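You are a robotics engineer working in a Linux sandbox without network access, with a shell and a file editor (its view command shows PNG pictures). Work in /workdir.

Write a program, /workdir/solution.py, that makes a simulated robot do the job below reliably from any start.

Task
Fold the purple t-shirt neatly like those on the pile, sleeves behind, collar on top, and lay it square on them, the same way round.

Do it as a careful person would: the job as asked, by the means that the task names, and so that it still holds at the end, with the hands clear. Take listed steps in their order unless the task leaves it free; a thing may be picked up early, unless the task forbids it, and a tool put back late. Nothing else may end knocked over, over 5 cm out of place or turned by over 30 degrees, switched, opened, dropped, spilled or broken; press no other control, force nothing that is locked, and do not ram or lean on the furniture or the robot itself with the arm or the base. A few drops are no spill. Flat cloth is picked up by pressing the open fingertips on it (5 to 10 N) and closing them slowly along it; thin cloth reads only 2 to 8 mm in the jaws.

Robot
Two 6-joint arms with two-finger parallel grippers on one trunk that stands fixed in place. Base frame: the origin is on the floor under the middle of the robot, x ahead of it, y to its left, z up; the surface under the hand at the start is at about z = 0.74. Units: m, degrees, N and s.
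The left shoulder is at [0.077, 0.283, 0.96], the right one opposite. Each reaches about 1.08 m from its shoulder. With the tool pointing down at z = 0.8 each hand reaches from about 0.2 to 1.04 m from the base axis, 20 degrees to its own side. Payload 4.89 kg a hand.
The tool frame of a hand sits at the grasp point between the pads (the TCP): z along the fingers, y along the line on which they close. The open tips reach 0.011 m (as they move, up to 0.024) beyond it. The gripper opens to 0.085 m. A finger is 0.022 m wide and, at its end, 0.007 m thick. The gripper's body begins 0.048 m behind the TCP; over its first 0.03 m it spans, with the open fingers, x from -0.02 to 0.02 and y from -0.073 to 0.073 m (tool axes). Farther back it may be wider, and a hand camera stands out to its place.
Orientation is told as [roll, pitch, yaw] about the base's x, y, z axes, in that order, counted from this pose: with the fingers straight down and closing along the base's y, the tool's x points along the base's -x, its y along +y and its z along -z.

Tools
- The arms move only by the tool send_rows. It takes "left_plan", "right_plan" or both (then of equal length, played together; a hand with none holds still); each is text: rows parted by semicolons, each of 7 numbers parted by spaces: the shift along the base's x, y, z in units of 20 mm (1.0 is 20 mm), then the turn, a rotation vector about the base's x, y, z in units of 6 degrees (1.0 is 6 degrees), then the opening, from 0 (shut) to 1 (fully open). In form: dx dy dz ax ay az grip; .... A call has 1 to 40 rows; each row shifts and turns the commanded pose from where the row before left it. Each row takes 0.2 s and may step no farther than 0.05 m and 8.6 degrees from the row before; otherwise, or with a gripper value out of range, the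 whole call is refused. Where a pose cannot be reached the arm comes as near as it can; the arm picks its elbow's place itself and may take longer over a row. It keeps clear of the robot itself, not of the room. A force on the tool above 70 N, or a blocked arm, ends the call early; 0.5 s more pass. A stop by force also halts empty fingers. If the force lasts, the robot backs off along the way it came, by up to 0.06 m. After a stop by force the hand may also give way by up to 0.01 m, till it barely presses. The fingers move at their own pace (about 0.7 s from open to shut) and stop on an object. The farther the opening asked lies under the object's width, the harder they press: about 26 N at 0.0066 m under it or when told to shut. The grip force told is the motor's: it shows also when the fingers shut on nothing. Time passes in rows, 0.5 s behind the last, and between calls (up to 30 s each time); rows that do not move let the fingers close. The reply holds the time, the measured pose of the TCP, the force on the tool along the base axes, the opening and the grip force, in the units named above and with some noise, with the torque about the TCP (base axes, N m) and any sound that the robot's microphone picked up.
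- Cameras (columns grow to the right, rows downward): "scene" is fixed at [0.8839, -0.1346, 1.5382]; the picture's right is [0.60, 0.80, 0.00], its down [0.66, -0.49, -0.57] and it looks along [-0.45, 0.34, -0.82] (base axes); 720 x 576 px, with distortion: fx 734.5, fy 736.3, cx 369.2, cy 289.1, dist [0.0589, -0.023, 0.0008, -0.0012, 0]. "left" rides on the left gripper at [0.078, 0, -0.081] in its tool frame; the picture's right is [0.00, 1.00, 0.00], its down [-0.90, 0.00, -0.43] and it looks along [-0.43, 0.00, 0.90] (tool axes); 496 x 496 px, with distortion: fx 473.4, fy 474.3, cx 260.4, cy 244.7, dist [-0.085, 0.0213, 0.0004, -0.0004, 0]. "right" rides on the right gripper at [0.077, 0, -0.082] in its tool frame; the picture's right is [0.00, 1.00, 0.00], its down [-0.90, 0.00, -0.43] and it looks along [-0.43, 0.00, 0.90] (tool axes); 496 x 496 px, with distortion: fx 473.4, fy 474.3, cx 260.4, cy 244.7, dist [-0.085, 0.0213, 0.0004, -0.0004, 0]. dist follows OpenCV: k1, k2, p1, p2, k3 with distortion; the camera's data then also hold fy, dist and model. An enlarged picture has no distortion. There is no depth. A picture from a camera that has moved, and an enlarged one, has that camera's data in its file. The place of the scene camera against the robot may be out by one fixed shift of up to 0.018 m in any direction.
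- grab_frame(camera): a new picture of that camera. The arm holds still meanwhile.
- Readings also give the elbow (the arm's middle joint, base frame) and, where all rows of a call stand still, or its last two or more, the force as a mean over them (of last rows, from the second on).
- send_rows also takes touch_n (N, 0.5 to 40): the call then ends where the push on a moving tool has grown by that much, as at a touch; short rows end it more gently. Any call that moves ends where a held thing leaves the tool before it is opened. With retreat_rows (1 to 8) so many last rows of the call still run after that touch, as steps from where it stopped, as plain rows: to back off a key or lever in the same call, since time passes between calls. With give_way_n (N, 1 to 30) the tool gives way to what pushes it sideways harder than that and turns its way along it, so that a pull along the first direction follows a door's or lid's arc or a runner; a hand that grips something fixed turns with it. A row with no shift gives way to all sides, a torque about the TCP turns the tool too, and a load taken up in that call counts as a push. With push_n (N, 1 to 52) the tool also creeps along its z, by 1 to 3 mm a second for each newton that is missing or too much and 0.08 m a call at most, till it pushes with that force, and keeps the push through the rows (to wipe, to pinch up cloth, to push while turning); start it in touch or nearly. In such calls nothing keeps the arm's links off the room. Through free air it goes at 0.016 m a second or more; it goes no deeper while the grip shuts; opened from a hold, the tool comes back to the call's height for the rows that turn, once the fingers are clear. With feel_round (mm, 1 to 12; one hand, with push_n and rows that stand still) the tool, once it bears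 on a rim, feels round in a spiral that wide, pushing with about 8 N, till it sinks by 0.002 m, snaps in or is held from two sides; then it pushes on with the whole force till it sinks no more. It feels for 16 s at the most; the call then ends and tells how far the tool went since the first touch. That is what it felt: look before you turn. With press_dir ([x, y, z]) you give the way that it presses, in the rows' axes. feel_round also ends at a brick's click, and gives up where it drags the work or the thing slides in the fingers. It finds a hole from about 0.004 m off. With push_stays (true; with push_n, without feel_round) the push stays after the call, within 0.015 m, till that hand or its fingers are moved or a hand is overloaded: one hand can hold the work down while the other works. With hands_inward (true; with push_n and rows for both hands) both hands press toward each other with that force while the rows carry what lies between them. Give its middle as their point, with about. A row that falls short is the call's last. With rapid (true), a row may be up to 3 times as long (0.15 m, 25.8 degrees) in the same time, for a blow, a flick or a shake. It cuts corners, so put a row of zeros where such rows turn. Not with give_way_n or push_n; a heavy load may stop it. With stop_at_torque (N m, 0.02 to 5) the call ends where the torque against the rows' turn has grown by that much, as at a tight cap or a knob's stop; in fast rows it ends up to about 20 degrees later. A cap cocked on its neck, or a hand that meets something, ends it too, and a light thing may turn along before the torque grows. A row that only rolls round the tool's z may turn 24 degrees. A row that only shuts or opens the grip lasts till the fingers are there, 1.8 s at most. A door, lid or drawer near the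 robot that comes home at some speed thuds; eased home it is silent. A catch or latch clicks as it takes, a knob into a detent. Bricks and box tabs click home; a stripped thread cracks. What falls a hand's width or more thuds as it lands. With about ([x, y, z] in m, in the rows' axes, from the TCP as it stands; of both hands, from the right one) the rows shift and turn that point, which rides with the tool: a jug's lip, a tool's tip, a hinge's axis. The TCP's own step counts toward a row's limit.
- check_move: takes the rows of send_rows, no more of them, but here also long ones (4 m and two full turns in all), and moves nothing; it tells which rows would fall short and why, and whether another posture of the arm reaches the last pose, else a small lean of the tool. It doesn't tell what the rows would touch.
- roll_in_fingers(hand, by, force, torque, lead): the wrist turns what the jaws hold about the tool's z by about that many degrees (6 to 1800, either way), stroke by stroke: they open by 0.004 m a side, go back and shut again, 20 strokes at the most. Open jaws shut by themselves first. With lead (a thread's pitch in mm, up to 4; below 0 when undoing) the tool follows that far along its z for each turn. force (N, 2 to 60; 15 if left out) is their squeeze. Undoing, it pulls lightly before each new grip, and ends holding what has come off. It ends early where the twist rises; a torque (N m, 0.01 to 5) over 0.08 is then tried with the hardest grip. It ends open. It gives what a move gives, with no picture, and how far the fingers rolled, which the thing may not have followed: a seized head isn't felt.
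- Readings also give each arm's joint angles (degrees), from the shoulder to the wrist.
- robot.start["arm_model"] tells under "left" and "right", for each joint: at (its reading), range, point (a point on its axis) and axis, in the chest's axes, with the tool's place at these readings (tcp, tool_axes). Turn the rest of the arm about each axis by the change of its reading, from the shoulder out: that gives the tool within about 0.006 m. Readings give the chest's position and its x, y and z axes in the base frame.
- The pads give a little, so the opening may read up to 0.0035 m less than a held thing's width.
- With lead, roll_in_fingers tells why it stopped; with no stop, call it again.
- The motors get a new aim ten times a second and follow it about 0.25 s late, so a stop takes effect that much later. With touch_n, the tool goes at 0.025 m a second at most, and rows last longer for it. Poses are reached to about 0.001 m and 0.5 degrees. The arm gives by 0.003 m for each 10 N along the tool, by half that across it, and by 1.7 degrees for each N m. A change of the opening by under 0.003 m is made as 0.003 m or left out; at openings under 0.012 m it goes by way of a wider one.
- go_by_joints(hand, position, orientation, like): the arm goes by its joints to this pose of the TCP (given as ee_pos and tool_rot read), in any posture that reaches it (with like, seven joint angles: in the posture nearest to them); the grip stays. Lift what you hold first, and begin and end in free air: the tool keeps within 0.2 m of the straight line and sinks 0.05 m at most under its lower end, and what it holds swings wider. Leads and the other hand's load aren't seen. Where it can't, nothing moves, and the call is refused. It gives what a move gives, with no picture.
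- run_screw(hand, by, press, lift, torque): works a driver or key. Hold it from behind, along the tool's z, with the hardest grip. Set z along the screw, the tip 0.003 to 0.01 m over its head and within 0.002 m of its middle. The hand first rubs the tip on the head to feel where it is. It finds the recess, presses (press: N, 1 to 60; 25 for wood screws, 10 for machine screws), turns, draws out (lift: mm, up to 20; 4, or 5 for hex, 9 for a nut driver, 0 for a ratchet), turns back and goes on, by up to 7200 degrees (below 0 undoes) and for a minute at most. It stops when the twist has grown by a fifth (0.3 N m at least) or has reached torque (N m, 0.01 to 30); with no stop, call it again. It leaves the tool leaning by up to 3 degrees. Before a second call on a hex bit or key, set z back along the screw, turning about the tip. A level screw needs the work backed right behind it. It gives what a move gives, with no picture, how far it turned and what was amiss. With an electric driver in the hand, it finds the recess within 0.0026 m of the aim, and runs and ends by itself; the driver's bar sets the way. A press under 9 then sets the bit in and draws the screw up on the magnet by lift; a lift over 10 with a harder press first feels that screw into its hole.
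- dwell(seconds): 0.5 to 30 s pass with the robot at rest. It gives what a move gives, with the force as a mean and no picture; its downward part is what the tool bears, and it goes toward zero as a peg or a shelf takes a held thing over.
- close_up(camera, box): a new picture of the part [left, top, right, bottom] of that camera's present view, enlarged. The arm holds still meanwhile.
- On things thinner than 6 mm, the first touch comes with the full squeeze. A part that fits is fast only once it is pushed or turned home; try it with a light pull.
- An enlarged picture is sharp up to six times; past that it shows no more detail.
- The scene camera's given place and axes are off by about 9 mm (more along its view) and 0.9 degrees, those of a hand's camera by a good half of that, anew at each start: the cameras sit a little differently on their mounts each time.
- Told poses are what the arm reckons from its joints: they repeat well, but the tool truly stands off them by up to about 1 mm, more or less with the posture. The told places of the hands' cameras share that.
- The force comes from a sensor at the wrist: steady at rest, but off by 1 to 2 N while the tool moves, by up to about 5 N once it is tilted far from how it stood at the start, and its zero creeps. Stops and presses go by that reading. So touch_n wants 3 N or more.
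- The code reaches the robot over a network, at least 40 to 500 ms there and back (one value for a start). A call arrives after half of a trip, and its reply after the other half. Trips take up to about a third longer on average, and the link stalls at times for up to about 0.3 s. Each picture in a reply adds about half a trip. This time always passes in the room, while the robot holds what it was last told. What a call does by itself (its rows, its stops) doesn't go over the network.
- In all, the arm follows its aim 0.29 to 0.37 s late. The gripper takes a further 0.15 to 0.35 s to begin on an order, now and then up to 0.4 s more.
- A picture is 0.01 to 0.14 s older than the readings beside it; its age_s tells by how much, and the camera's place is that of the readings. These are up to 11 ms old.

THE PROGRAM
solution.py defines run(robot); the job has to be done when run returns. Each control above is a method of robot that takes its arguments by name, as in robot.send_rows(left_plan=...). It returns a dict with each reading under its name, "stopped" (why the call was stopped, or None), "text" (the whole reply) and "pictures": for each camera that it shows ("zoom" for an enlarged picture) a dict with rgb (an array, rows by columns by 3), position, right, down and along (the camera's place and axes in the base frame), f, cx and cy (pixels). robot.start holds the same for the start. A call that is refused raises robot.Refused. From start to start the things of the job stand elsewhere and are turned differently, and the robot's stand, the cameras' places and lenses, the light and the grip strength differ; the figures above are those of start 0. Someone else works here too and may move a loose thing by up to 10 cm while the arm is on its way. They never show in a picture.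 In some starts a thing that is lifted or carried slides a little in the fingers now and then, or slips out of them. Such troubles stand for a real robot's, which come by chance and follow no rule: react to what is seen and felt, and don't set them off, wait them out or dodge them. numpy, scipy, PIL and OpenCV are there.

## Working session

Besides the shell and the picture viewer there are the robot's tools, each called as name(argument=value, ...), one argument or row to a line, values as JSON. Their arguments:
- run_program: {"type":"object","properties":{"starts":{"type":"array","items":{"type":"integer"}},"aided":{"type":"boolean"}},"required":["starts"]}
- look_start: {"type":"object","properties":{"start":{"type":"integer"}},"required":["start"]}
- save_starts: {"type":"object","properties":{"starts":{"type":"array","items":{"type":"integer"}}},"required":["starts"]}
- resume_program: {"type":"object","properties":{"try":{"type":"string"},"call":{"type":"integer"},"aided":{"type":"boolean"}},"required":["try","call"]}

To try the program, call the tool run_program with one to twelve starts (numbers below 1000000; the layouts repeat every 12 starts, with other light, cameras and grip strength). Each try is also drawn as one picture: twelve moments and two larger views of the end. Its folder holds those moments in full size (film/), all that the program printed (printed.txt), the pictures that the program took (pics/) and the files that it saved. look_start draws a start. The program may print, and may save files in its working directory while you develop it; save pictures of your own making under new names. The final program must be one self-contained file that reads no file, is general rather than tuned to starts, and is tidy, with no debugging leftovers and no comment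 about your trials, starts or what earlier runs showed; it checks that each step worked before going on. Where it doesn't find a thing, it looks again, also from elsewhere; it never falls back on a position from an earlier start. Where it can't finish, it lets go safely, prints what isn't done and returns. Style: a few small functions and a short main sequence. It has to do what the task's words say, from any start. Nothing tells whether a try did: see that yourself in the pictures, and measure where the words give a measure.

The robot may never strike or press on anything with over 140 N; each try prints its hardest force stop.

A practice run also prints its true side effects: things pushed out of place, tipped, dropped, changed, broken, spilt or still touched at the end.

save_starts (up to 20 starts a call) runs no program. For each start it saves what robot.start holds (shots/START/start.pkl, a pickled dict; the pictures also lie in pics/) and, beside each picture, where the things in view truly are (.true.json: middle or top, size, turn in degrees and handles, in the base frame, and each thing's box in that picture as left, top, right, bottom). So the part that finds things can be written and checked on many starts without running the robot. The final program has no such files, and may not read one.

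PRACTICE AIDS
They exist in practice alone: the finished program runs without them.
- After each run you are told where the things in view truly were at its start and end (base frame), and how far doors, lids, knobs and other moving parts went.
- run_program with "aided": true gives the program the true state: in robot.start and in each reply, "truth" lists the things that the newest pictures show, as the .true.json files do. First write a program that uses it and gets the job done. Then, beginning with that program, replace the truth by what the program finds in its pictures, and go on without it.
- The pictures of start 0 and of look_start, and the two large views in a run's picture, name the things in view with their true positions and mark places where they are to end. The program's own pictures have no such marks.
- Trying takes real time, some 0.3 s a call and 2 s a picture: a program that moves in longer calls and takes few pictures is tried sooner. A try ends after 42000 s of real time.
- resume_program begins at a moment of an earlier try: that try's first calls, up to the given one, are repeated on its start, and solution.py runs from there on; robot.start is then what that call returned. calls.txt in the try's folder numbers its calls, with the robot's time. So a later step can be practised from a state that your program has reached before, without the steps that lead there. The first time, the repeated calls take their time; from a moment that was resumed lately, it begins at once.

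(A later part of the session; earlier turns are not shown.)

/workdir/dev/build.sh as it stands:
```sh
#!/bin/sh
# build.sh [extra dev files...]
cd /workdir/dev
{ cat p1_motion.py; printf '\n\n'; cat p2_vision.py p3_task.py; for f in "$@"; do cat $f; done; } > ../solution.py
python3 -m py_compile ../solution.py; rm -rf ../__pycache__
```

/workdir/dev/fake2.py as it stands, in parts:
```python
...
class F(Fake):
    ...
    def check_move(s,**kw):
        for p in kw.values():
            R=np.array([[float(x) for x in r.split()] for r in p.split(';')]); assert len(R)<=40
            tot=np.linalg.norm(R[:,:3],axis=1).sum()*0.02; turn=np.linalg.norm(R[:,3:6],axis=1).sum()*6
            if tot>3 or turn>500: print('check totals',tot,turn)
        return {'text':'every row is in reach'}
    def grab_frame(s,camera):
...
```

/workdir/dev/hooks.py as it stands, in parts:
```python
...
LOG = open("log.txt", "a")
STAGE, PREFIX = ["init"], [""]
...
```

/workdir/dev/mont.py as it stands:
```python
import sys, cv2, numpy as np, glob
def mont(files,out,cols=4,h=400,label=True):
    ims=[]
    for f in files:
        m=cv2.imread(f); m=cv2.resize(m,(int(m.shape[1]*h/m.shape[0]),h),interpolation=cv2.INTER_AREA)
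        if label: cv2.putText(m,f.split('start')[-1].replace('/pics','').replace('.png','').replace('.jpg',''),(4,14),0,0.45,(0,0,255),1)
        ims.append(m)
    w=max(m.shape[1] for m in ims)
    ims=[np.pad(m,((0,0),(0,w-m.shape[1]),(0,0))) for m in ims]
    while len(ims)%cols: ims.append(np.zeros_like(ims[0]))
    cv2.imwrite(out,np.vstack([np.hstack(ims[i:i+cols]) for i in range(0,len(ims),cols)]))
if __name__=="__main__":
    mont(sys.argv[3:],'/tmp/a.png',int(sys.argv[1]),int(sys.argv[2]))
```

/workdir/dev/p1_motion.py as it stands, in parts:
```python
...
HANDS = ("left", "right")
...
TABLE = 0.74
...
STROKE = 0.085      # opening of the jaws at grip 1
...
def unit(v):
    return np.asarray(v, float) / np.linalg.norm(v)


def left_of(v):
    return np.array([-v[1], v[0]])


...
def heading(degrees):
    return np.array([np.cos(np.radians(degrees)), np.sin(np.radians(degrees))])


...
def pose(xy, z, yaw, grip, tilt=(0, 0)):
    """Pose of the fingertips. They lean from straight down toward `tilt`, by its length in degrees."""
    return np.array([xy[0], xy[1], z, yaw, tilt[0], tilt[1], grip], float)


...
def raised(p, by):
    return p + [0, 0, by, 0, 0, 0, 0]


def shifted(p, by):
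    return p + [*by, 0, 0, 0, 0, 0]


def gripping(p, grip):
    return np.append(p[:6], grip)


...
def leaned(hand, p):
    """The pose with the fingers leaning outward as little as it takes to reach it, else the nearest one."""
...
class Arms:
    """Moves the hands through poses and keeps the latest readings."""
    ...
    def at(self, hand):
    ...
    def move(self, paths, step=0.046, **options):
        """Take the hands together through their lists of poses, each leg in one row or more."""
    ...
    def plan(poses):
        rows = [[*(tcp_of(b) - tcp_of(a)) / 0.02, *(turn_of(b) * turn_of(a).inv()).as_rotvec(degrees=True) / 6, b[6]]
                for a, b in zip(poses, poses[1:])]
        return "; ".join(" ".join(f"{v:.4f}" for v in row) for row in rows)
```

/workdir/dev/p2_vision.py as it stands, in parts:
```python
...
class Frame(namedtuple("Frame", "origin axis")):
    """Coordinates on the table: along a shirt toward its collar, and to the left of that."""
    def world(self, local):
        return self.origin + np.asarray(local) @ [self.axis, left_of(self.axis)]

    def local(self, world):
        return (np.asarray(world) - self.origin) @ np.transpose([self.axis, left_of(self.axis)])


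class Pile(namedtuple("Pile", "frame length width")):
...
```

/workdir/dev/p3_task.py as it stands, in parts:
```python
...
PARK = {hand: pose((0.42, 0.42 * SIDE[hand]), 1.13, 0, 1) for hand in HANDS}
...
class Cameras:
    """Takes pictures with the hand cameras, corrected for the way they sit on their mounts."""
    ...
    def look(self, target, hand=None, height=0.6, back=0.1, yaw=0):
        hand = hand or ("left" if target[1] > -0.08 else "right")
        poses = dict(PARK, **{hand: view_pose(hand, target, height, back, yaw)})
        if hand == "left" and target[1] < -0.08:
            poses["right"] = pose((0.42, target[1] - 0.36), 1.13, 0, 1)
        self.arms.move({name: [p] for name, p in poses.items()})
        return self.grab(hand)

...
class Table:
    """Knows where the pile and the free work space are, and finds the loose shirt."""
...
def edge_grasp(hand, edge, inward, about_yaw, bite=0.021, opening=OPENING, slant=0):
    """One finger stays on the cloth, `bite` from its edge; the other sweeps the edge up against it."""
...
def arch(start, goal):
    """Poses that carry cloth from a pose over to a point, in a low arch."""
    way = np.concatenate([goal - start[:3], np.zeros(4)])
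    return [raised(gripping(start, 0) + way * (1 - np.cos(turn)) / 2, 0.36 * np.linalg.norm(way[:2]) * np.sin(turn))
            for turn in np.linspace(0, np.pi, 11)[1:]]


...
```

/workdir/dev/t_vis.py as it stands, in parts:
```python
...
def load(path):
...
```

```bash
cd /workdir/runs; sed -n 92,104p 023_start249/calls.txt | cut -c1-200; grep "## table" 023_start24[579]/log.txt; cat ../dev/xlib.py; cat ../dev/x5.py; cd ../dev; python3 t_true.py 020
```

```text
92 189.0 s send_rows
93 190.6 s send_rows
94 190.7 s grab_frame
95 190.9 s grab_frame
96 195.3 s send_rows
97 195.4 s grab_frame
98 195.6 s grab_frame
99 199.0 s send_rows
100 201.4 s send_rows
101 202.8 s send_rows
102 206.7 s send_rows
103 206.8 s grab_frame
104 208.6 s send_rows
023_start245/log.txt:## table Pile(frame=Frame(origin=([ 0.509, -0.597]), axis=([ 0.981, -0.193])), length=(0.212), width=(0.178)) 0.774 0.301 0.245 [0.82 0.005]
023_start247/log.txt:## table Pile(frame=Frame(origin=([ 0.586, -0.364]), axis=([0.910, 0.414])), length=(0.208), width=(0.176)) 0.773 0.401 0.591 [0.876 0.096]
023_start249/log.txt:## table Pile(frame=Frame(origin=([ 0.572, -0.188]), axis=([0.829, 0.558])), length=(0.212), width=(0.179)) 0.774 0.352 0.648 [0.827 0.211 ]

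# ---- resume helpers
import glob, re
from numpy import array
TRY = int(os.path.basename(os.getcwd())[:3]) if "start" in os.getcwd() and os.path.basename(os.getcwd())[:3].isdigit() else 0
def restore(robot):
    robot.start = dict(robot.start, **robot.dwell(seconds=0.5))
    arms = Arms(robot); cams = Cameras(arms)
    S = SAVED[K]
    cams.error = {h: np.array(S["error"][h]) for h in HANDS}
    table = Table.__new__(Table); table.cameras = cams
    table.pile = Pile(Frame(array(S["pile"][0]), array(S["pile"][1])), *S["pile"][2:])
    table.pile_top, table.near, table.left = S["table"]
    table.shirt_place = table.site() + (0.25, 0)
    return arms, table


def check(arms, raw, paths):
    plans = {h + "_plan": arms.plan([arms.at(h)] + [leaned(h, p) for p in path]) for h, path in paths.items()}
    r = raw.check_move(**plans)
    return r

def arch(grasp, goal, height):
    start = gripping(grasp.pose + [*grasp.sweep, 0, 0, 0, 0], 0)
    way = goal - start[:2]
    end = pose(goal, TABLE + height, start[3], 0, start[4:6])
    path = [raised(start + (end - start) * (1 - np.cos(turn)) / 2, 0.36 * np.linalg.norm(way) * np.sin(turn)) for turn in np.linspace(0, np.pi, 11)[1:]]
    w = shifted(gripping(end, 0.3), 0.041 * unit(way))
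    return [raised(grasp.pose, 0.06), grasp.pose] + path + [w, raised(w, 0.04)]

def _run(robot):
    arms = Arms(robot); raw = robot.robot
    arms.move({h: [PARK[h]] for h in HANDS})
    r = check(arms, raw, {h: [raised(PARK[h], 0.02)] for h in HANDS})
    print({k: v for k, v in r.items() if k != "pictures"}, file=LOG, flush=True)
    k = K % 12
    if k < 8:
        site = [(0.82, -0.04), (0.82, 0.0), (0.84, 0.04), (0.897, 0.028), (0.896, 0.098), (0.94, 0.1), (0.94, 0.17), (0.83, 0.21)][k]
        frame = Frame(np.array(site), heading(180))
        for side in (1, -1):
            for sl in ((0,) if side > 0 else (0, 10, 20)):
                out = []
                for lean in (0, 12, 24, 36):
                    best = None
                    for extra in (0, 0.02, 0.04, 0.06):
                        inward = -side * left_of(frame.axis)
                        edges = {"left": np.array([0.018, 0.16]), "right": np.array([0.258, 0.195])}
                        short = {"left": 0.008, "right": 0.02}
                        gr = {h: edge_grasp(h, frame.world(e * (1, side)), inward, 0, slant=sl if h == "left" else 0) for h, e in edges.items()}
                        gr["right"].pose[4] = max(lean, gr["right"].pose[4]); gr["right"].pose[2] += extra
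                        goals = {h: frame.world((e[0], side * (0.181 - e[1] + short[h]))) for h, e in edges.items()}
                        paths = {h: arch(gr[h], goals[h], 0.016 + (extra if h == "right" else 0)) for h in HANDS}
                        r = check(arms, raw, paths)
                        m = re.findall(r"\(row (\d+): ([^;]*)", r["text"])
                        if m:
                            out.append((lean, best, m[0][0], "" if "other arm" in m[0][1] else m[0][1])); break
                        best = extra
                    else:
                        out.append((lean, "ok"))
                print(site, side, sl, gr["left"].pose[3:6].round(), out, file=LOG, flush=True)
    else:
        for po, ang in [[((0.382, -0.366), -23.3)], [((0.36, -0.42), -10), ((0.36, -0.3), 25)], [((0.507, -0.599), -12.4), ((0.42, -0.55), -25)], [((0.776, -0.169), 32), ((0.38, -0.2), -30)]][k - 8]:
          pile = Frame(np.array(po), heading(ang)); hang = 0.178
          for back in (0, 10, 20, 30):
            for flip in (False, True):
                paths = {}
                for hand in HANDS:
                    across = SIDE[hand] * 0.075
                    lean = leaned(hand, pose(pile.world((hang - 0.11, across)), 0.804, 0, 0))[4:6] @ left_of(pile.axis)
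                    turn = 90 * SIDE[hand] * (1 if (abs(lean) > 20) != flip else -1)
                    drape = [(-0.02, hang + 0.05, 1), (-0.02, hang, 1), (0.03, hang - 0.02, 1), (0.5 * hang + 0.01, 0.65 * hang + 0.01, 0.5), (0.8 * hang + 0.005, 0.3 * hang + 0.015, 0), (hang + 0.008, 0.03, 0)]
                    paths[hand] = [pose((0.55, 0.04 + across), 1.0, turn, 0)]
                    paths[hand] += [pose(pile.world((a - 0.116, across)), 0.774 + z, ang + turn, 0, lean * left_of(pile.axis) - back * s * pile.axis) for a, z, s in drape]
                r = check(arms, raw, paths)
                print(po, ang, back, flip, r["text"][:520], file=LOG, flush=True)
216 L 214 table: neck-fold 205 neck-hem  52 | pile: neck-fold 170 neck-hem   8 | neck  77 -23 mid -14  -8 near  -92 -109,  -94  93 far 105  -68,  99  67 h 43 (51)
218 L 234 table: neck-fold 216 neck-hem  48 | pile: neck-fold 207 neck-hem  33 | neck  99  38 mid -15   6 near -112  -80, -105  92 far  99  -77, 104  83 h 37 (54)
219 L 222 table: neck-fold 213 neck-hem  42 | pile: neck-fold 199 neck-hem  30 | neck 105  23 mid -10   1 near  -89 -100,  -97  94 far 100  -71,  95  89 h 42 (46)
220 L 221 table: neck-fold 208 neck-hem  25 | pile: neck-fold 194 neck-hem   9 | neck 103  17 mid  -2  -5 near  -88  -91,  -95  81 far  99  -89, 109  71 h 37 (45)
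221 L 217 table: neck-fold 200 neck-hem  34 | pile: neck-fold 157 neck-hem -14 | neck  67  26 mid  -7   8 near -101  -83,  -80  93 far  93  -66, 101  88 h 49 (59)
222 L 219 table: neck-fold 206 neck-hem  32 | pile: neck-fold 200 neck-hem  18 | neck 105   0 mid  -5   5 near -104  -69,  -86 105 far  94  -77, 107  72 h 37 (41)
223 L 223 table: neck-fold 214 neck-hem  32 | pile: neck-fold 198 neck-hem  16 | neck 106  23 mid  -3  -5 near  -90  -92,  -93  83 far 101  -87, 112  52 h 37 (46)
224 L 215 table: neck-fold 206 neck-hem  18 | pile: neck-fold 190 neck-hem  -5 | neck 100  -5 mid   3 -10 near  -85  -98,  -95  63 far 108  -86, 104  81 h 39 (44)
225 L 214 table: neck-fold 206 neck-hem  17 | pile: neck-fold 196 neck-hem  -2 | neck  97  18 mid  -8  -9 near  -93  -98, -104  81 far  99  -91, 108  76 h 44 (48)
226 L 222 table: neck-fold 218 neck-hem  39 | pile: neck-fold 197 neck-hem  20 | neck 112  12 mid   1  -3 near  -77 -103,  -94  73 far 114  -79, 116  71 h 41 (47)
227 L 220 table: neck-fold 216 neck-hem  27 | pile: neck-fold 202 neck-hem  12 | neck  98 -12 mid -13  -9 near -101  -97, -106  86 far  89  -87, 103  78 h 40 (39)
mean [220, 210, 33, 192, 11, 97, 10, -7, -3, -94, -93, -95, 86, 100, -80, 105, 75, 41, 47]
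```

```bash
cd /workdir/dev; cat > x6.py <<'E'


# ---- resume at the moment above the pile
PILES = {245: ((0.509, -0.597), (0.981, -0.193), 0.212, 0.178, 0.7745), 247: ((0.586, -0.364), (0.910, 0.414), 0.208, 0.176, 0.7735), 249: ((0.572, -0.188), (0.829, 0.558), 0.212, 0.179, 0.7745)}
def peek(arms, table, tag):
    STAGE[0] = tag
    r = arms.robot.grab_frame(camera="scene"); F = table.pile.frame
    for t in r["truth"]:
        if t["name"] == "purple t-shirt":
            c = F.local(np.array(t["corners"])[:, :2]) * 1000; c = c[np.argsort(c[:, 0])]
            print("@@", tag, "near", c[:2, 0].round(), "far", c[2:, 0].round(), "neck", (F.local(t["neck"][:2]) * 1000).round(), round(t["neck"][2] * 1000 - 782), "mid", (F.local(t["centre"][:2]) * 1000).round(), "h", round(t["top_z"] * 1000 - 782),
                  "tips", [int(1000 * F.local(arms.at(h)[:2])[0]) for h in HANDS], file=LOG, flush=True)
def restore(robot):
    robot.start = dict(robot.start, **robot.dwell(seconds=0.5))
    arms = Arms(robot); cams = Cameras(arms); arms.grip = dict.fromkeys(HANDS, 0.0)
    src = f"/workdir/runs/023_start{K}"
    o, a, l, w, top = PILES[K]
    table = Table.__new__(Table); table.cameras = cams
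    table.pile, table.pile_top, table.loaded = Pile(Frame(np.array(o), unit(a)), l, w), top, True
    return arms, table
def descent(arms, table, end=(0.008, 0.03)):
    paths, pile = {}, table.pile.frame
    for hand in HANDS:
        here = arms.at(hand); hang = here[2] - table.pile_top - 0.05
        down = [(-0.02, hang), (0.03, hang - 0.02), (0.5 * hang + 0.01, 0.65 * hang + 0.01), (0.8 * hang + 0.005, 0.3 * hang + 0.015), (hang + end[0], end[1])]
        paths[hand] = [raised(shifted(here, (a + 0.02) * pile.axis), z - hang - 0.05) for a, z in down]
    return paths
E
cat > x6a.py <<'E'
def _run(robot):
    arms, table = restore(robot); axis = table.pile.frame.axis
    paths = descent(arms, table)
    arms.move({h: p[:3] for h, p in paths.items()}, 0.025); peek(arms, table, "half")
    arms.move({h: p[3:] for h, p in paths.items()}, 0.025); peek(arms, table, "down")
    for h in HANDS: robot.grab_frame(camera=h)
    opened = {h: shifted(gripping(arms.at(h), 0.3), 0.011 * axis) for h in HANDS}
    arms.move({h: [p, p] for h, p in opened.items()}); peek(arms, table, "opened")
    for h in HANDS: robot.grab_frame(camera=h)
    arms.move({h: [shifted(p, 0.035 * axis)] for h, p in opened.items()}, 0.022); peek(arms, table, "wipe1")
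    for h in HANDS: robot.grab_frame(camera=h)
    arms.move({h: [shifted(p, 0.07 * axis), raised(shifted(p, 0.07 * axis), 0.04)] for h, p in opened.items()}, 0.022); peek(arms, table, "wipe2")
    arms.move({h: [raised(arms.at(h), 0.12)] for h in HANDS}); peek(arms, table, "done")
    table.cameras.look(table.pile.frame.origin, "right", 0.45, 0.02)
E
./build.sh hooks.py x6.py x6a.py
```

```text
(no output)
```

resume_program(
  try="023_start249",
  call=98,
  aided=true,
)

```text
start 249: the program ran to its end; ended at 214 s after 21 calls; force stops 0; side effects: none; picture: runs/024_start249/film.png
truly, at the start (base frame, m): purple t-shirt middle [0.675, 0.068, 0.766], its own corners (two of the hem, then the upper outer ends) [[0.692, 0.06, 0.741], [0.663, 0.12, 0.741], [0.645, 0.158, 0.745], [0.734, -0.011, 0.741]], the middle of its top edge [0.685, 0.183, 0.741], 24% lying open; folded purple t-shirt middle [0.576, -0.186, 0.771], turned -56.0 degrees; folded purple t-shirt middle [0.58, -0.18, 0.75], turned -58.0 degrees
truly, at the end (base frame, m): purple t-shirt middle [0.58, -0.179, 0.798], its own corners (two of the hem, then the upper outer ends) [[0.652, -0.106, 0.794], [0.643, -0.161, 0.793], [0.619, -0.222, 0.803], [0.573, -0.168, 0.786]], the middle of its top edge [0.665, -0.138, 0.821], 25% lying open; folded purple t-shirt middle [0.576, -0.186, 0.771], turned -56.0 degrees; folded purple t-shirt middle [0.58, -0.18, 0.75], turned -58.0 degrees
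```

```bash
cd /workdir/runs/024_start249; grep -v "^\[.* v0" log.txt | cut -c1-250; ls
```

```text
[1 dwel1 t=196.8 real=44] 
[2 send9 t=199.3 real=147] l: [0.502, -0.152, 0.906] [0, 0, -57] F=[-0.7, -0.1, -0.6] w=0.0077 r: [0.583, -0.268, 0.909] [0, 0, 123] F=[-0.7, 0.4, -0.5] w=0.0073 
@@ half near [-134. -134.] far [-32. -28.] neck [-51.  -2.] 108 mid [-70.  -5.] h 139 tips [-37, -35]
[4 send5 t=201.3 real=237] l: [0.563, -0.112, 0.828] [0, 0, -57] F=[-1.1, -0.8, 0.0] w=0.0077 r: [0.645, -0.226, 0.829] [0, 0, 123] F=[-0.7, 0.1, 0.5] w=0.0073 
@@ down near [-108.  -94.] far [40. 40.] neck [24. -3.] 34 mid [-18.  -4.] h 59 tips [34, 39]
[8 send2 t=203.6 real=333] l: [0.572, -0.106, 0.828] [0, 0, -57] F=[0.1, 0.2, -0.4] w=0.0255 r: [0.655, -0.22, 0.828] [0, 0, 123] F=[-0.1, -0.3, 0.3] w=0.0253 
@@ opened near [-103.  -88.] far [53. 61.] neck [24. -4.] 37 mid [-12.  -3.] h 60 tips [45, 50]
[12 send2 t=205.4 real=385] l: [0.601, -0.087, 0.828] [0, 0, -57] F=[-0.4, -0.5, -0.6] w=0.0255 r: [0.683, -0.201, 0.83] [0, 0, 123] F=[-0.3, -0.2, -0.1] w=0.0253 
@@ wipe1 near [-89. -85.] far [82. 87.] neck [54. -2.] 36 mid [-1. -1.] h 57 tips [80, 84]
[16 send4 t=207.5 real=442] l: [0.63, -0.067, 0.868] [0, 0, -57] F=[0.1, 0.3, -0.3] w=0.0255 r: [0.713, -0.182, 0.868] [0, 0, 123] F=[0.4, 0.2, -0.5] w=0.0253 
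@@ wipe2 near [-81. -69.] far [111. 125.] neck [105. -10.] 39 mid [12.  3.] h 49 tips [115, 120]
[18 send3 t=209.1 real=456] l: [0.63, -0.067, 0.988] [0, 0, -57] F=[0.2, -0.1, -0.9] w=0.0255 r: [0.712, -0.182, 0.988] [0, 0, 123] F=[0.0, 0.2, 0.0] w=0.0253 
@@ done near [-81. -69.] far [111. 125.] neck [105. -10.] 39 mid [12.  3.] h 49 tips [115, 120]
[20 send16 t=213.4 real=466] l: [0.42, 0.419, 1.154] [0, 0, 0] F=[0.2, -0.1, -0.5] w=0.0847 r: [0.592, -0.188, 1.085] [0, 23, 0] F=[0.4, -1.6, 0.4] w=0.0851 
calls.txt
film
film.png
log.txt
pics
printed.txt
solution.py
v003_half_scene.json
v003_half_scene.png
v005_down_scene.json
v005_down_scene.png
v006_down_left.json
v006_down_left.png
v007_down_right.json
v007_down_right.png
v009_opened_scene.json
v009_opened_scene.png
v010_opened_left.json
v010_opened_left.png
v011_opened_right.json
v011_opened_right.png
v013_wipe1_scene.json
v013_wipe1_scene.png
v014_wipe1_left.json
v014_wipe1_left.png
v015_wipe1_right.json
v015_wipe1_right.png
v017_wipe2_scene.json
v017_wipe2_scene.png
v019_done_scene.json
v019_done_scene.png
v021_done_right.json
v021_done_right.png
```

```bash
cd /workdir/runs/024_start249; python3 - <<'E'
import cv2,numpy as np,glob,json
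rows=[]
for st in ('down','opened','wipe1'):
    r=[]
    for c in ('left','right'):
        m=cv2.imread(glob.glob(f'v*_{st}_{c}.png')[0]); r.append(np.uint8(255*(m/255.)**0.55))
    f=glob.glob(f'v*_{st}_scene.png')[0]; m=cv2.imread(f); J=json.load(open(f[:-3]+'json'))
    d=np.array([0.6,-0.17,0.8])-J['position']; u=int(J['cx']+J['f']*(d@J['right'])/(d@J['along'])); v=int(J['cy']+J['f']*(d@J['down'])/(d@J['along']))
    m=np.pad(m,((200,200),(200,200),(0,0)))[v+200-124:v+200+124,u+200-124:u+200+124]; r.append(cv2.resize(m,(496,496),interpolation=cv2.INTER_CUBIC))
    rows.append(np.hstack(r))
cv2.imwrite('/tmp/a.png',np.vstack(rows))
E
```

```text
(no output)
```

View /tmp/a.png

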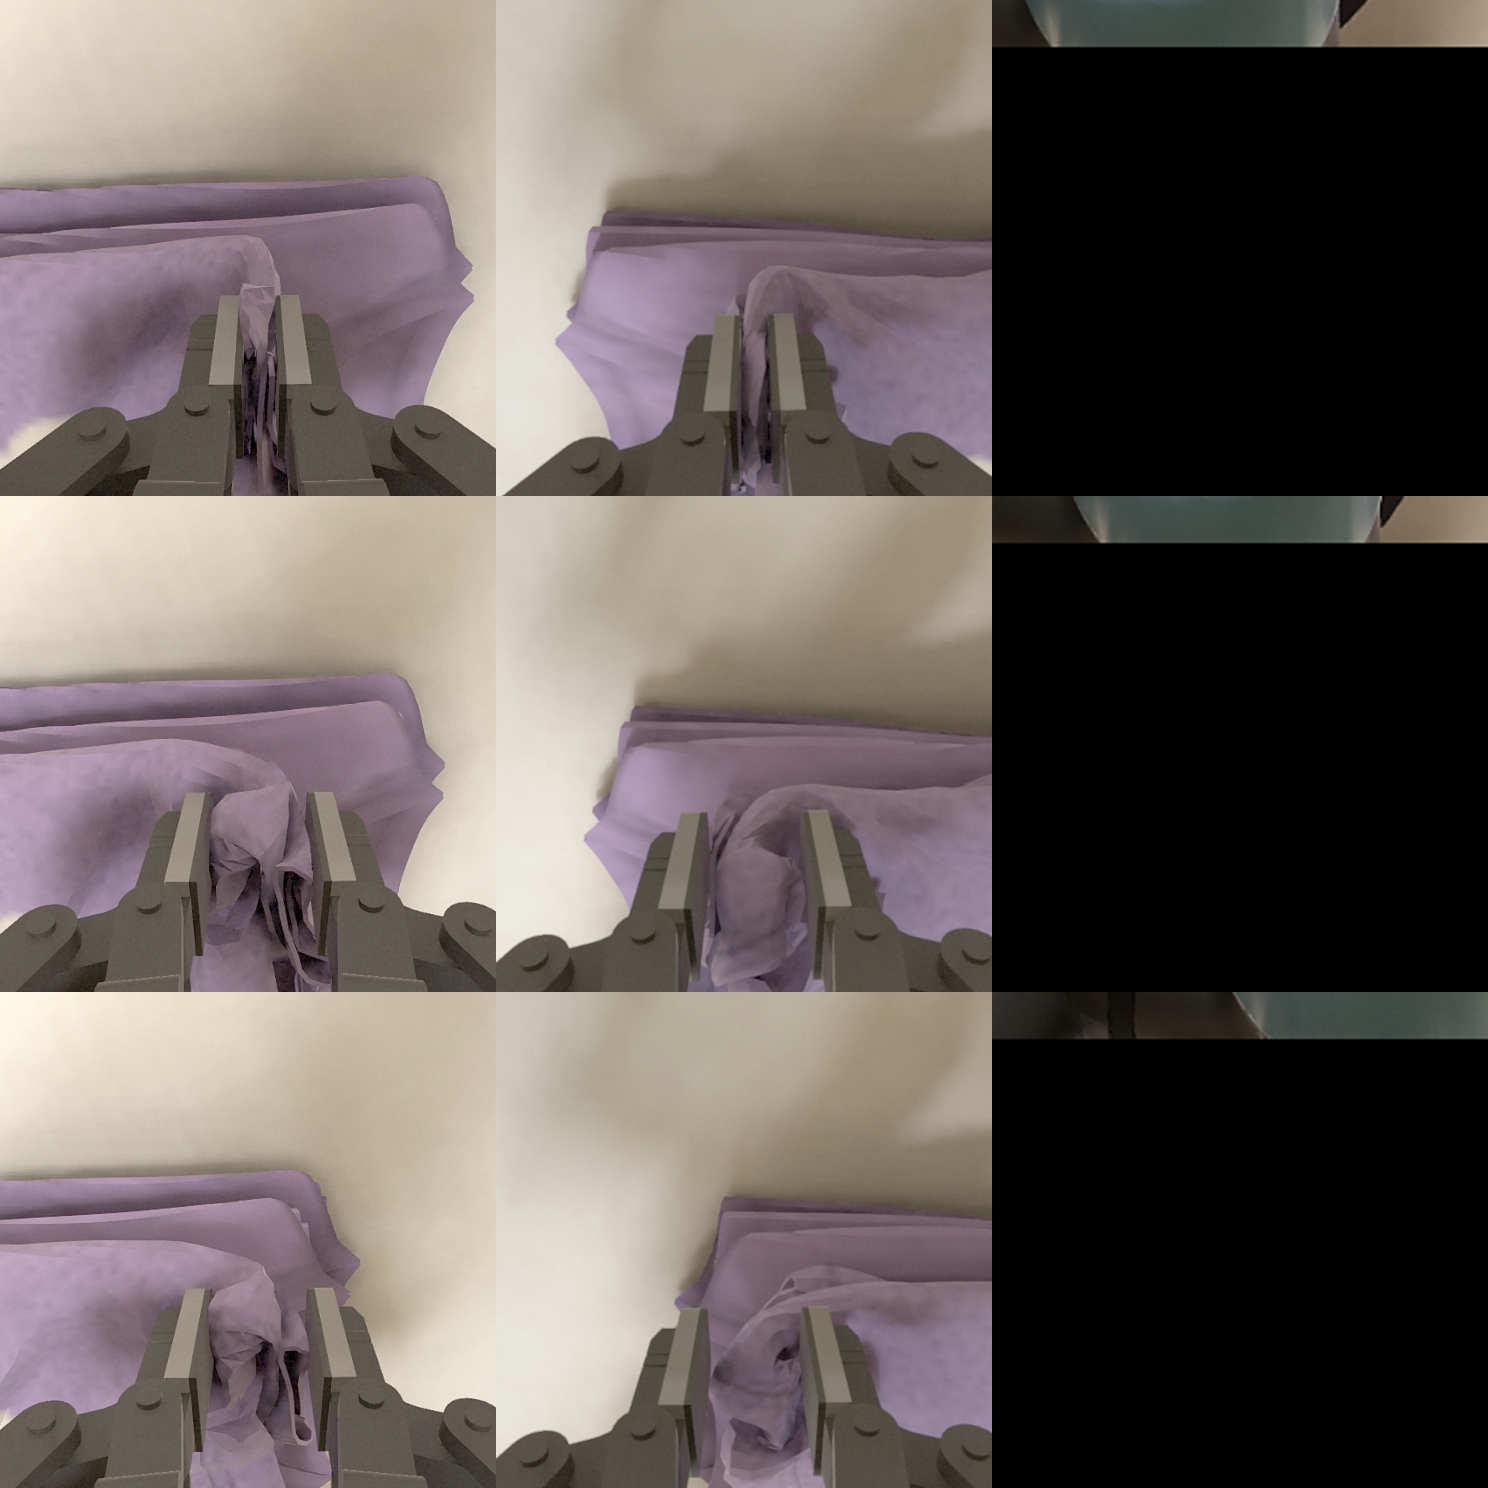

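```bash
cd /workdir/dev; cat > x6b.py <<'E'
def _run(robot):
    arms, table = restore(robot); axis = table.pile.frame.axis
    arms.move(descent(arms, table), 0.025); peek(arms, table, "down")
    GRIP, WIPE = 0.65, 0.07
    opened = {h: shifted(gripping(arms.at(h), GRIP), (GRIP * STROKE - 0.008) / 2 * axis) for h in HANDS}
    arms.move({h: [p, p, shifted(p, WIPE * axis), raised(shifted(p, WIPE * axis), 0.02), raised(shifted(p, WIPE * axis), 0.04)] for h, p in opened.items()}, 0.022)
    arms.move({h: [raised(arms.at(h), 0.12)] for h in HANDS}); peek(arms, table, "done")
    table.cameras.look(table.pile.frame.origin, "right", 0.45, 0.02)
E
./build.sh hooks.py x6.py x6b.py
```

```text
(no output)
```

resume_program(
  try="023_start249",
  call=98,
  aided=true,
)

```text
start 249: the program ran to its end; ended at 209 s after 8 calls; force stops 0; side effects: none; picture: runs/025_start249/film.png
truly, at the start (base frame, m): purple t-shirt middle [0.675, 0.068, 0.766], its own corners (two of the hem, then the upper outer ends) [[0.692, 0.06, 0.741], [0.663, 0.12, 0.741], [0.645, 0.158, 0.745], [0.734, -0.011, 0.741]], the middle of its top edge [0.685, 0.183, 0.741], 24% lying open; folded purple t-shirt middle [0.576, -0.186, 0.771], turned -56.0 degrees; folded purple t-shirt middle [0.58, -0.18, 0.75], turned -58.0 degrees
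truly, at the end (base frame, m): purple t-shirt middle [0.568, -0.194, 0.798], its own corners (two of the hem, then the upper outer ends) [[0.628, -0.111, 0.795], [0.633, -0.165, 0.794], [0.614, -0.231, 0.802], [0.56, -0.184, 0.786]], the middle of its top edge [0.663, -0.123, 0.788], 26% lying open; folded purple t-shirt middle [0.576, -0.186, 0.771], turned -56.0 degrees; folded purple t-shirt middle [0.58, -0.18, 0.75], turned -58.0 degrees
```

```bash
cd /workdir/runs; d=$(ls -d 0*_start249 | tail -1); grep "@@" $d/log.txt; python3 ../dev/mont.py 2 496 024_start249/v*_done_right.png $d/v*_done_right.png
```

```text
@@ down near [-106.  -94.] far [39. 41.] neck [24. -2.] 34 mid [-18.  -4.] h 59 tips [34, 39]
@@ done near [-100.  -88.] far [ 95. 101.] neck [112.   3.] 6 mid [-7. -3.] h 44 tips [128, 133]
```

View /tmp/a.png

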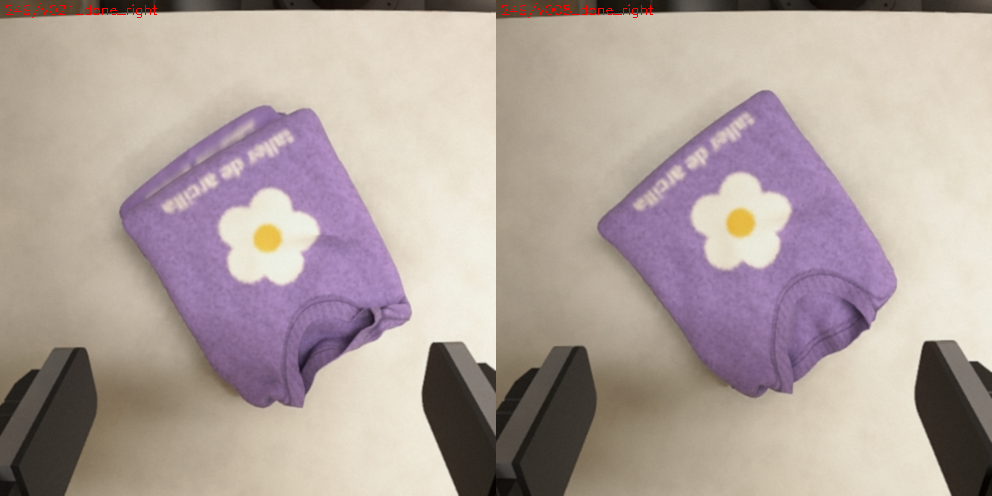

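```bash
cd /workdir/dev; cat > x6c.py <<'E'
def _run(robot):
    arms, table = restore(robot); axis = table.pile.frame.axis
    arms.move(descent(arms, table), 0.025); peek(arms, table, "down")
    GRIP, WIPE = 0.8, 0.07
    begun = {h: shifted(gripping(arms.at(h), GRIP), 0.002 * axis) for h in HANDS}
    opened = {h: shifted(p, (GRIP * STROKE - 0.012) / 2 * axis) for h, p in begun.items()}
    arms.move({h: [begun[h], p, p, shifted(p, WIPE * axis), raised(shifted(p, WIPE * axis), 0.02), raised(shifted(p, WIPE * axis), 0.04)] for h, p in opened.items()}, 0.022)
    arms.move({h: [raised(arms.at(h), 0.12)] for h in HANDS}); peek(arms, table, "done")
    table.cameras.look(table.pile.frame.origin, "right", 0.45, 0.02)
E
./build.sh hooks.py x6.py x6c.py
```

```text
(no output)
```

resume_program(
  try="023_start249",
  call=98,
  aided=true,
)

```text
start 249: the program ran to its end; ended at 210 s after 8 calls; force stops 0; side effects: none; picture: runs/026_start249/film.png
truly, at the start (base frame, m): purple t-shirt middle [0.675, 0.068, 0.766], its own corners (two of the hem, then the upper outer ends) [[0.692, 0.06, 0.741], [0.663, 0.12, 0.741], [0.645, 0.158, 0.745], [0.734, -0.011, 0.741]], the middle of its top edge [0.685, 0.183, 0.741], 24% lying open; folded purple t-shirt middle [0.576, -0.186, 0.771], turned -56.0 degrees; folded purple t-shirt middle [0.58, -0.18, 0.75], turned -58.0 degrees
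truly, at the end (base frame, m): purple t-shirt middle [0.563, -0.197, 0.798], its own corners (two of the hem, then the upper outer ends) [[0.624, -0.114, 0.795], [0.629, -0.168, 0.793], [0.608, -0.235, 0.802], [0.556, -0.186, 0.786]], the middle of its top edge [0.658, -0.125, 0.787], 26% lying open; folded purple t-shirt middle [0.576, -0.186, 0.771], turned -56.0 degrees; folded purple t-shirt middle [0.58, -0.18, 0.75], turned -58.0 degrees
```

```bash
cd /workdir/dev; cat > x6d.py <<'E'
def _run(robot):
    arms, table = restore(robot); axis = table.pile.frame.axis
    arms.move(descent(arms, table), 0.025); peek(arms, table, "down")
    GRIP, WIPE = 0.65, 0.0
    begun = {h: shifted(gripping(arms.at(h), GRIP), 0.002 * axis) for h in HANDS}
    opened = {h: shifted(p, (GRIP * STROKE - 0.012) / 2 * axis) for h, p in begun.items()}
    arms.move({h: [begun[h], p, p, p] for h, p in opened.items()}, 0.022); peek(arms, table, "opened")
    for h in HANDS: robot.grab_frame(camera=h)
    arms.move({h: [shifted(p, 0.07 * axis), raised(shifted(p, 0.07 * axis), 0.04)] for h, p in opened.items()}, 0.022)
    arms.move({h: [raised(arms.at(h), 0.12)] for h in HANDS}); peek(arms, table, "done")
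    table.cameras.look(table.pile.frame.origin, "right", 0.45, 0.02)
E
./build.sh hooks.py x6.py x6d.py
```

```text
(no output)
```

resume_program(
  try="023_start249",
  call=98,
  aided=true,
)

```text
start 249: the program ran to its end; ended at 210 s after 12 calls; force stops 0; side effects: none; picture: runs/027_start249/film.png
truly, at the start (base frame, m): purple t-shirt middle [0.675, 0.068, 0.766], its own corners (two of the hem, then the upper outer ends) [[0.692, 0.06, 0.741], [0.663, 0.12, 0.741], [0.645, 0.158, 0.745], [0.734, -0.011, 0.741]], the middle of its top edge [0.685, 0.183, 0.741], 24% lying open; folded purple t-shirt middle [0.576, -0.186, 0.771], turned -56.0 degrees; folded purple t-shirt middle [0.58, -0.18, 0.75], turned -58.0 degrees
truly, at the end (base frame, m): purple t-shirt middle [0.564, -0.196, 0.798], its own corners (two of the hem, then the upper outer ends) [[0.624, -0.113, 0.793], [0.629, -0.168, 0.794], [0.609, -0.234, 0.802], [0.556, -0.186, 0.786]], the middle of its top edge [0.66, -0.123, 0.783], 27% lying open; folded purple t-shirt middle [0.576, -0.186, 0.771], turned -56.0 degrees; folded purple t-shirt middle [0.58, -0.18, 0.75], turned -58.0 degrees
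```

```bash
cd /workdir/runs; grep "@@" 02[67]_start249/log.txt; python3 ../dev/mont.py 4 400 026_start249/v*_done_right.png 027_start249/v*_opened_left.png 027_start249/v*_opened_right.png 027_start249/v*_done_right.png
```

```text
026_start249/log.txt:@@ down near [-106.  -94.] far [39. 41.] neck [24. -2.] 34 mid [-18.  -4.] h 59 tips [34, 39]
026_start249/log.txt:@@ done near [-106.  -95.] far [88. 89.] neck [107.   4.] 5 mid [-12.  -2.] h 44 tips [134, 139]
027_start249/log.txt:@@ down near [-106.  -94.] far [39. 41.] neck [24. -3.] 33 mid [-18.  -4.] h 59 tips [35, 39]
027_start249/log.txt:@@ opened near [-106.  -93.] far [65. 90.] neck [28. -1.] 39 mid [-14.  -3.] h 56 tips [58, 62]
027_start249/log.txt:@@ done near [-105.  -93.] far [90. 96.] neck [109.   5.] 1 mid [-11.  -2.] h 43 tips [128, 133]
```

View /tmp/a.png

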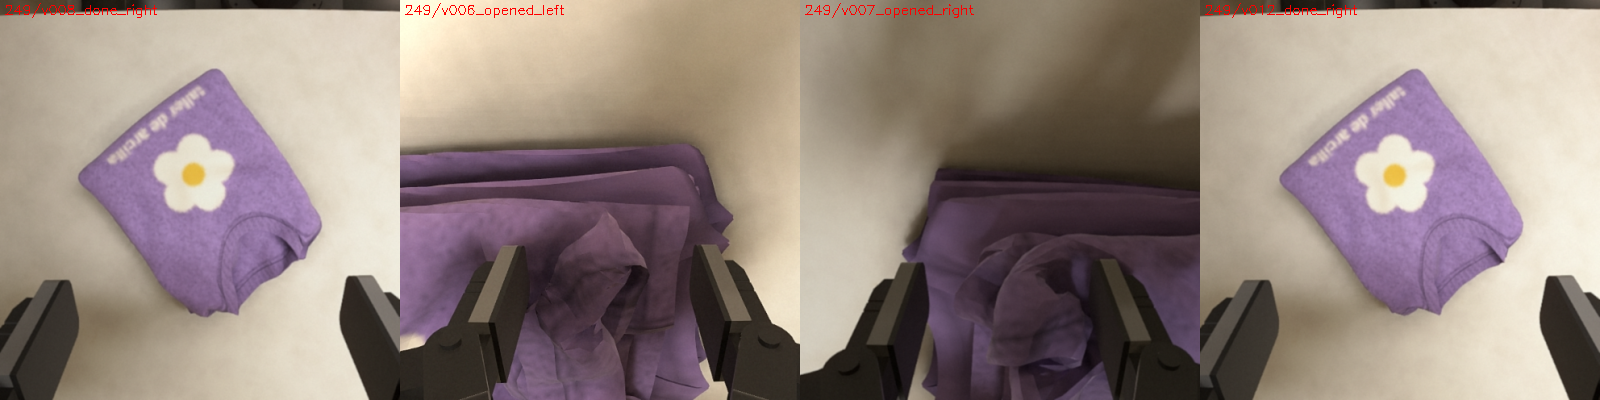

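```bash
cd /workdir/runs; grep "## table" 023_start241/log.txt; awk '/## spread 4/{f=1} f{print}' 023_start241/log.txt | cut -c1-420 | head -30; for d in 022_start229 020_start217; do echo $d; grep "## table\|## side\|check\]" $d/log.txt | cut -c1-300; done; grep "## spread 2" 023_start241/log.txt | cut -c1-300; cd ../dev; python3 show.py 023 spread1,spread2,spread3,spread4 241 620 0.6 4
```

```text
## table Pile(frame=Frame(origin=([ 0.780, -0.169]), axis=([0.837, 0.546])), length=(0.208), width=(0.175)) 0.775 0.452 0.649 [0.927 0.168 ]
## spread 4 [0.902 0.311 0.443 180] flat None
## side 1 [0.014 0.164] [0.273 0.204] [0.955 0.142] [0.696 0.167] Frame(origin=([0.970, 0.163]), axis=([-0.999, -0.013]))
[84 send13 t=179.3 real=4302] l: [0.948, 0.001, 0.826] [0, -22, 1] F=[-0.1, 0.2, 0.7] w=0.0382 r: [0.687, -0.045, 0.827] [-1, -33, 1] F=[0.1, 0.4, 0.0] w=0.0382 
[85 send2 t=180.6 real=4319] l: [0.949, 0.001, 0.772] [0, -22, 1] F=[-0.5, -0.1, 0.9] w=0.0382 r: [0.686, -0.043, 0.772] [0, -33, 1] F=[0.3, 0.0, 0.9] w=0.0382 
[86 send17 t=184.8 real=4526] l: [0.953, 0.014, 0.768] [0, -22, 2] F=[-0.2, -1.4, 8.2] w=0.0025 r: [0.691, -0.029, 0.768] [-1, -34, 1] F=[0.9, -1.8, 7.7] w=0.0022 
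[87 send10 t=187.7 real=4671] l: [0.946, 0.143, 0.775] [0, -22, 2] F=[-0.7, -0.5, 2.4] w=0.0025 r: [0.682, 0.168, 0.772] [-1, -33, 2] F=[0.0, -0.2, 1.0] w=0.0022 
[88 send6 t=189.8 real=4769] l: [0.946, 0.185, 0.814] [0, -22, 2] F=[-0.3, -0.1, 0.0] w=0.0252 r: [0.682, 0.209, 0.812] [-1, -33, 2] F=[0.2, 0.7, 0.0] w=0.0252 
[89 send3 t=191.5 real=4783] l: [0.946, 0.184, 0.933] [0, -22, 2] F=[-0.9, 0.1, 0.5] w=0.0252 r: [0.682, 0.209, 0.932] [-1, -33, 2] F=[0.2, -0.2, 0.5] w=0.0252 
[90 send16 t=195.6 real=4797] l: [0.679, 0.179, 1.237] [-3, 12, 0] F=[-0.1, 0.1, -0.1] w=0.0853 r: [0.42, -0.419, 1.154] [0, 0, 0] F=[0.2, -0.2, 0.0] w=0.0853 
[91 v091_side1_left] {'own_corners': [[0.967, 0.294, 0.745], [0.963, 0.164, 0.749], [0.68, 0.153, 0.762], [0.677, 0.313, 0.741]], 'neck': [0.544, 0.151, 0.742], 'lies_open': 0.68, 'top_z': 0.771}
[92 check] ['(row 1: the arm would meet the other arm', '(row 1: the arm would meet the other arm']
[93 check] ['(row 1: the arm would meet the other arm', '(row 1: the arm would meet the other arm']
[94 check] ['(row 1: the arm would meet the other arm', '(row 1: the arm would meet the other arm']
## mishap the hands cannot both reach the shirt's side
[95 send3 t=198.7 real=4810] l: [0.678, 0.18, 1.257] [-4, 10, 0] F=[-0.4, 0.4, 0.5] w=0.0432 r: [0.42, -0.419, 1.174] [0, 0, 0] F=[0.9, 0.3, -0.7] w=0.0425 
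[96 send9 t=201.3 real=4818] l: [0.42, 0.42, 1.154] [0, 0, 0] F=[-0.3, -0.2, 0.8] w=0.0853 
[97 send2 t=203.3 real=4827] r: [0.42, -0.42, 1.153] [0, 0, 0] F=[0.4, 0.3, 0.3] w=0.0853 
[98 send3 t=205.3 real=4834] l: [0.42, 0.419, 1.174] [0, 0, 0] F=[-0.2, -0.1, 0.1] w=0.0432 r: [0.42, -0.42, 1.174] [0, 0, 0] F=[0.4, -0.5, 0.0] w=0.0421 
[99 send2 t=207.6 real=4841] r: [0.42, -0.42, 1.154] [0, 0, 0] F=[0.4, 0.1, 0.2] w=0.0853 
[100 send2 t=209.6 real=4847] l: [0.42, 0.421, 1.154] [0, 0, 0] F=[-0.4, 0.4, 0.6] w=0.0853 
022_start229
## table Pile(frame=Frame(origin=([ 0.776, -0.170 ]), axis=([0.849, 0.527])), length=(0.209), width=(0.176)) 0.773 0.450 0.648 [0.925 0.167 ]
## side 1 [0.014 0.142] [0.301 0.183] [0.922 0.118] [0.636 0.139] Frame(origin=([0.936, 0.162 ]), axis=([-0.999, -0.030]))
[70 check] ['(row 6: the arm would meet the other arm']
## side -1 [0.020 0.125] [0.272 0.2 ] [0.914 0.234 ] [0.664 0.168] Frame(origin=([0.936, 0.162 ]), axis=([-0.999, -0.030]))
020_start217
## table Pile(frame=Frame(origin=([ 0.779, -0.169]), axis=([0.844, 0.535])), length=(0.210), width=(0.177)) 0.774 0.449 0.649 [0.924 0.169 ]
## side 1 {'left': ([0.018, 0.171]), 'right': ([0.259, 0.196])} {'left': ([0.920, 0.153]), 'right': ([0.679, 0.158])} Frame(origin=([0.938 , 0.168]), axis=([-0.999, -0.032]))
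## side -1 {'left': ([0.017, 0.141]), 'right': ([0.305, 0.230])} {'left': ([0.924, 0.214]), 'right': ([0.638, 0.128])} Frame(origin=([0.943, 0.170]), axis=([-0.999, -0.032]))
## spread 2 [0.910 0.283 0.438 180] shoulders72 Hold(kind='shoulders', places=[([0.591, 0.285]), ([0.579, 0.069])], run=Frame(origin=([ 0.592, -0.062 ]), axis=([0.309, 0.951])), flips=False)
```

View /tmp/a.png

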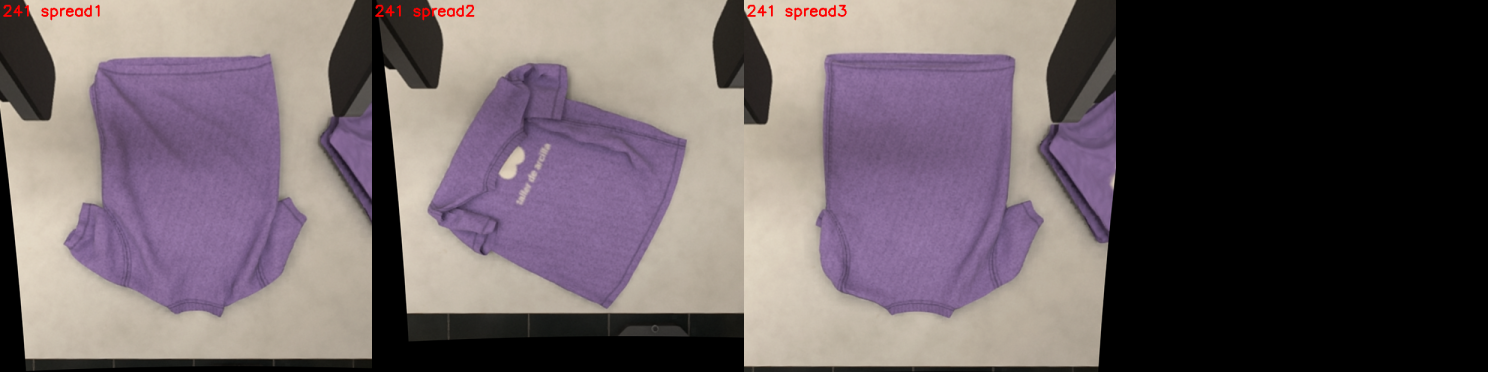

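```bash
cd /workdir/dev; cat probe2.py | head -40; cat ed.py; cat > probe3.py <<'E'


def _run(robot):
    arms = Arms(robot); raw = robot.robot
    arms.move({h: [PARK[h]] for h in HANDS})
    sites = [(0.97, 0.163, 180), (0.94, 0.165, 182), (0.97, 0.2, 175), (0.96, 0.17, 188), (0.85, 0.21, 180), (0.87, 0.25, 185), (0.92, 0.1, 180), (0.84, 0.04, 180), (0.99, 0.17, 180), (0.94, 0.165, 172), (0.86, 0.21, 172), (0.94, 0.03, 180)]
    x, y, a = sites[K % 12]; frame = Frame(np.array([x, y]), heading(a))
    for side in (-1, 1):
      for far in (0.17, 0.225):
        print("site", x, y, a, "side", side, "far", far, file=LOG)
        edges = [(0.018, 0.15), (0.29, far)]
        for ls in ((10, 20, 30) if side < 0 else (0,)):
            out = []
            for rs in ((0, -15) if side < 0 else (0, 15)):
                for lean in (None, 20, 32, 44):
                    short, height = ((0.018, 0.033), (0.016, 0.034)) if side < 0 else ((0.008, 0.02), (0.016, 0.016))
                    grasps, goals = {}, {}
                    try:
                        for i, (hand, (along, across)) in enumerate(zip(HANDS, edges)):
                            grasps[hand] = edge_grasp(hand, frame.world((along, side * across)), -side * left_of(frame.axis), 0, slant=(ls, rs)[i])
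                            goals[hand] = np.append(frame.world((along, side * (0.178 - across + short[i]))), TABLE + height[i])
                    except Mishap as m:
                        out.append("reach"); continue
                    own = grasps["right"].pose[4]
                    l = np.clip(1.5 * grasps["left"].pose[4], 0, 34) if lean is None else max(0, lean - own)
                    grasps["right"].pose[[2, 4]] += 0.011 * heading(l)[1], l
                    paths = {h: [raised(grasps[h].pose, 0.06), grasps[h].pose] + arch(grasps[h].pose, goals[h]) for h in HANDS}
                    plans = {h + "_plan": arms.plan([arms.at(h)] + [leaned(h, p) for p in path]) for h, path in paths.items()}
                    m = re.findall(r"\(row (\d+): ([^;]*)", raw.check_move(**plans)["text"])
                    out.append(f"{rs}/{grasps['right'].pose[4]:.0f}:" + (m[0][0] + ("" if "other arm" in m[0][1] else "!") if m else "ok"))
            print("  left slant", ls, "lean", grasps["left"].pose[3:6].round() if grasps else None, " ".join(out), file=LOG, flush=True)
E
./build.sh hooks.py probe3.py
```

```text
def fold_onto_pile(arms, table):
    view, shirt = table.find_shirt()
    for hold in holds_on(table, view, shirt, None, None)[:4]:
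        ok = can_take(arms, table, hold); note("r1", hold.kind, round(bearing(hold.run.axis)), np.round(hold.places, 2), ok)
        if ok: break
    r = table.run(58)
    table.cameras.look(r.world((0.33, 0)))
    for far, near in (((0.265, -0.16), (0.135, 0.08)), ((0.3, -0.13), (0.12, 0.1)), ((0.22, -0.15), (0.16, 0.12))):
        hold = Hold("hem", np.array([r.world(far), r.world(near)]), table.run(), False)
        note("r2", np.round(hold.places, 2), can_take(arms, table, hold))
    r = table.run(72)
    for places in ([(0.42, 0.11), (0.42, -0.11)],):
        s = table.site(); hold = Hold("shoulders", np.array([s + (-0.37, 0.11), s + (-0.37, -0.11)]), r, False)
        note("sh", can_take(arms, table, hold))
    table.cameras.look(table.site() - (0.22, 0))
    frame = Frame(table.site() + (0.017, 0), unit((-1, -0.03)))
    for side in (1, -1):
        for e in ((0.305, 0.23), (0.305, 0.2), (0.305, 0.17), (0.25, 0.2)):
            grasps, goals = side_plan(frame, [(0.017, 0.145), e], side, 0.09)
            note("sd", side, e, grasps["left"].pose[3:6].round(), grasps["right"].pose[3:6].round(), can_follow(arms, grasps, {h: arch(grasps[h].pose, goals[h]) for h in HANDS}))
def sub(f,a,b,n=1):
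    s=open(f).read(); assert s.count(a)>=1,(f,a); open(f,'w').write(s.replace(a,b,n))
def between(f,a,b,new):
    s=open(f).read(); i=s.index(a); j=s.index(b,i) if b else len(s); open(f,'w').write(s[:i]+new+s[j:])
P1,P2,P3='p1_motion.py','p2_vision.py','p3_task.py'
```

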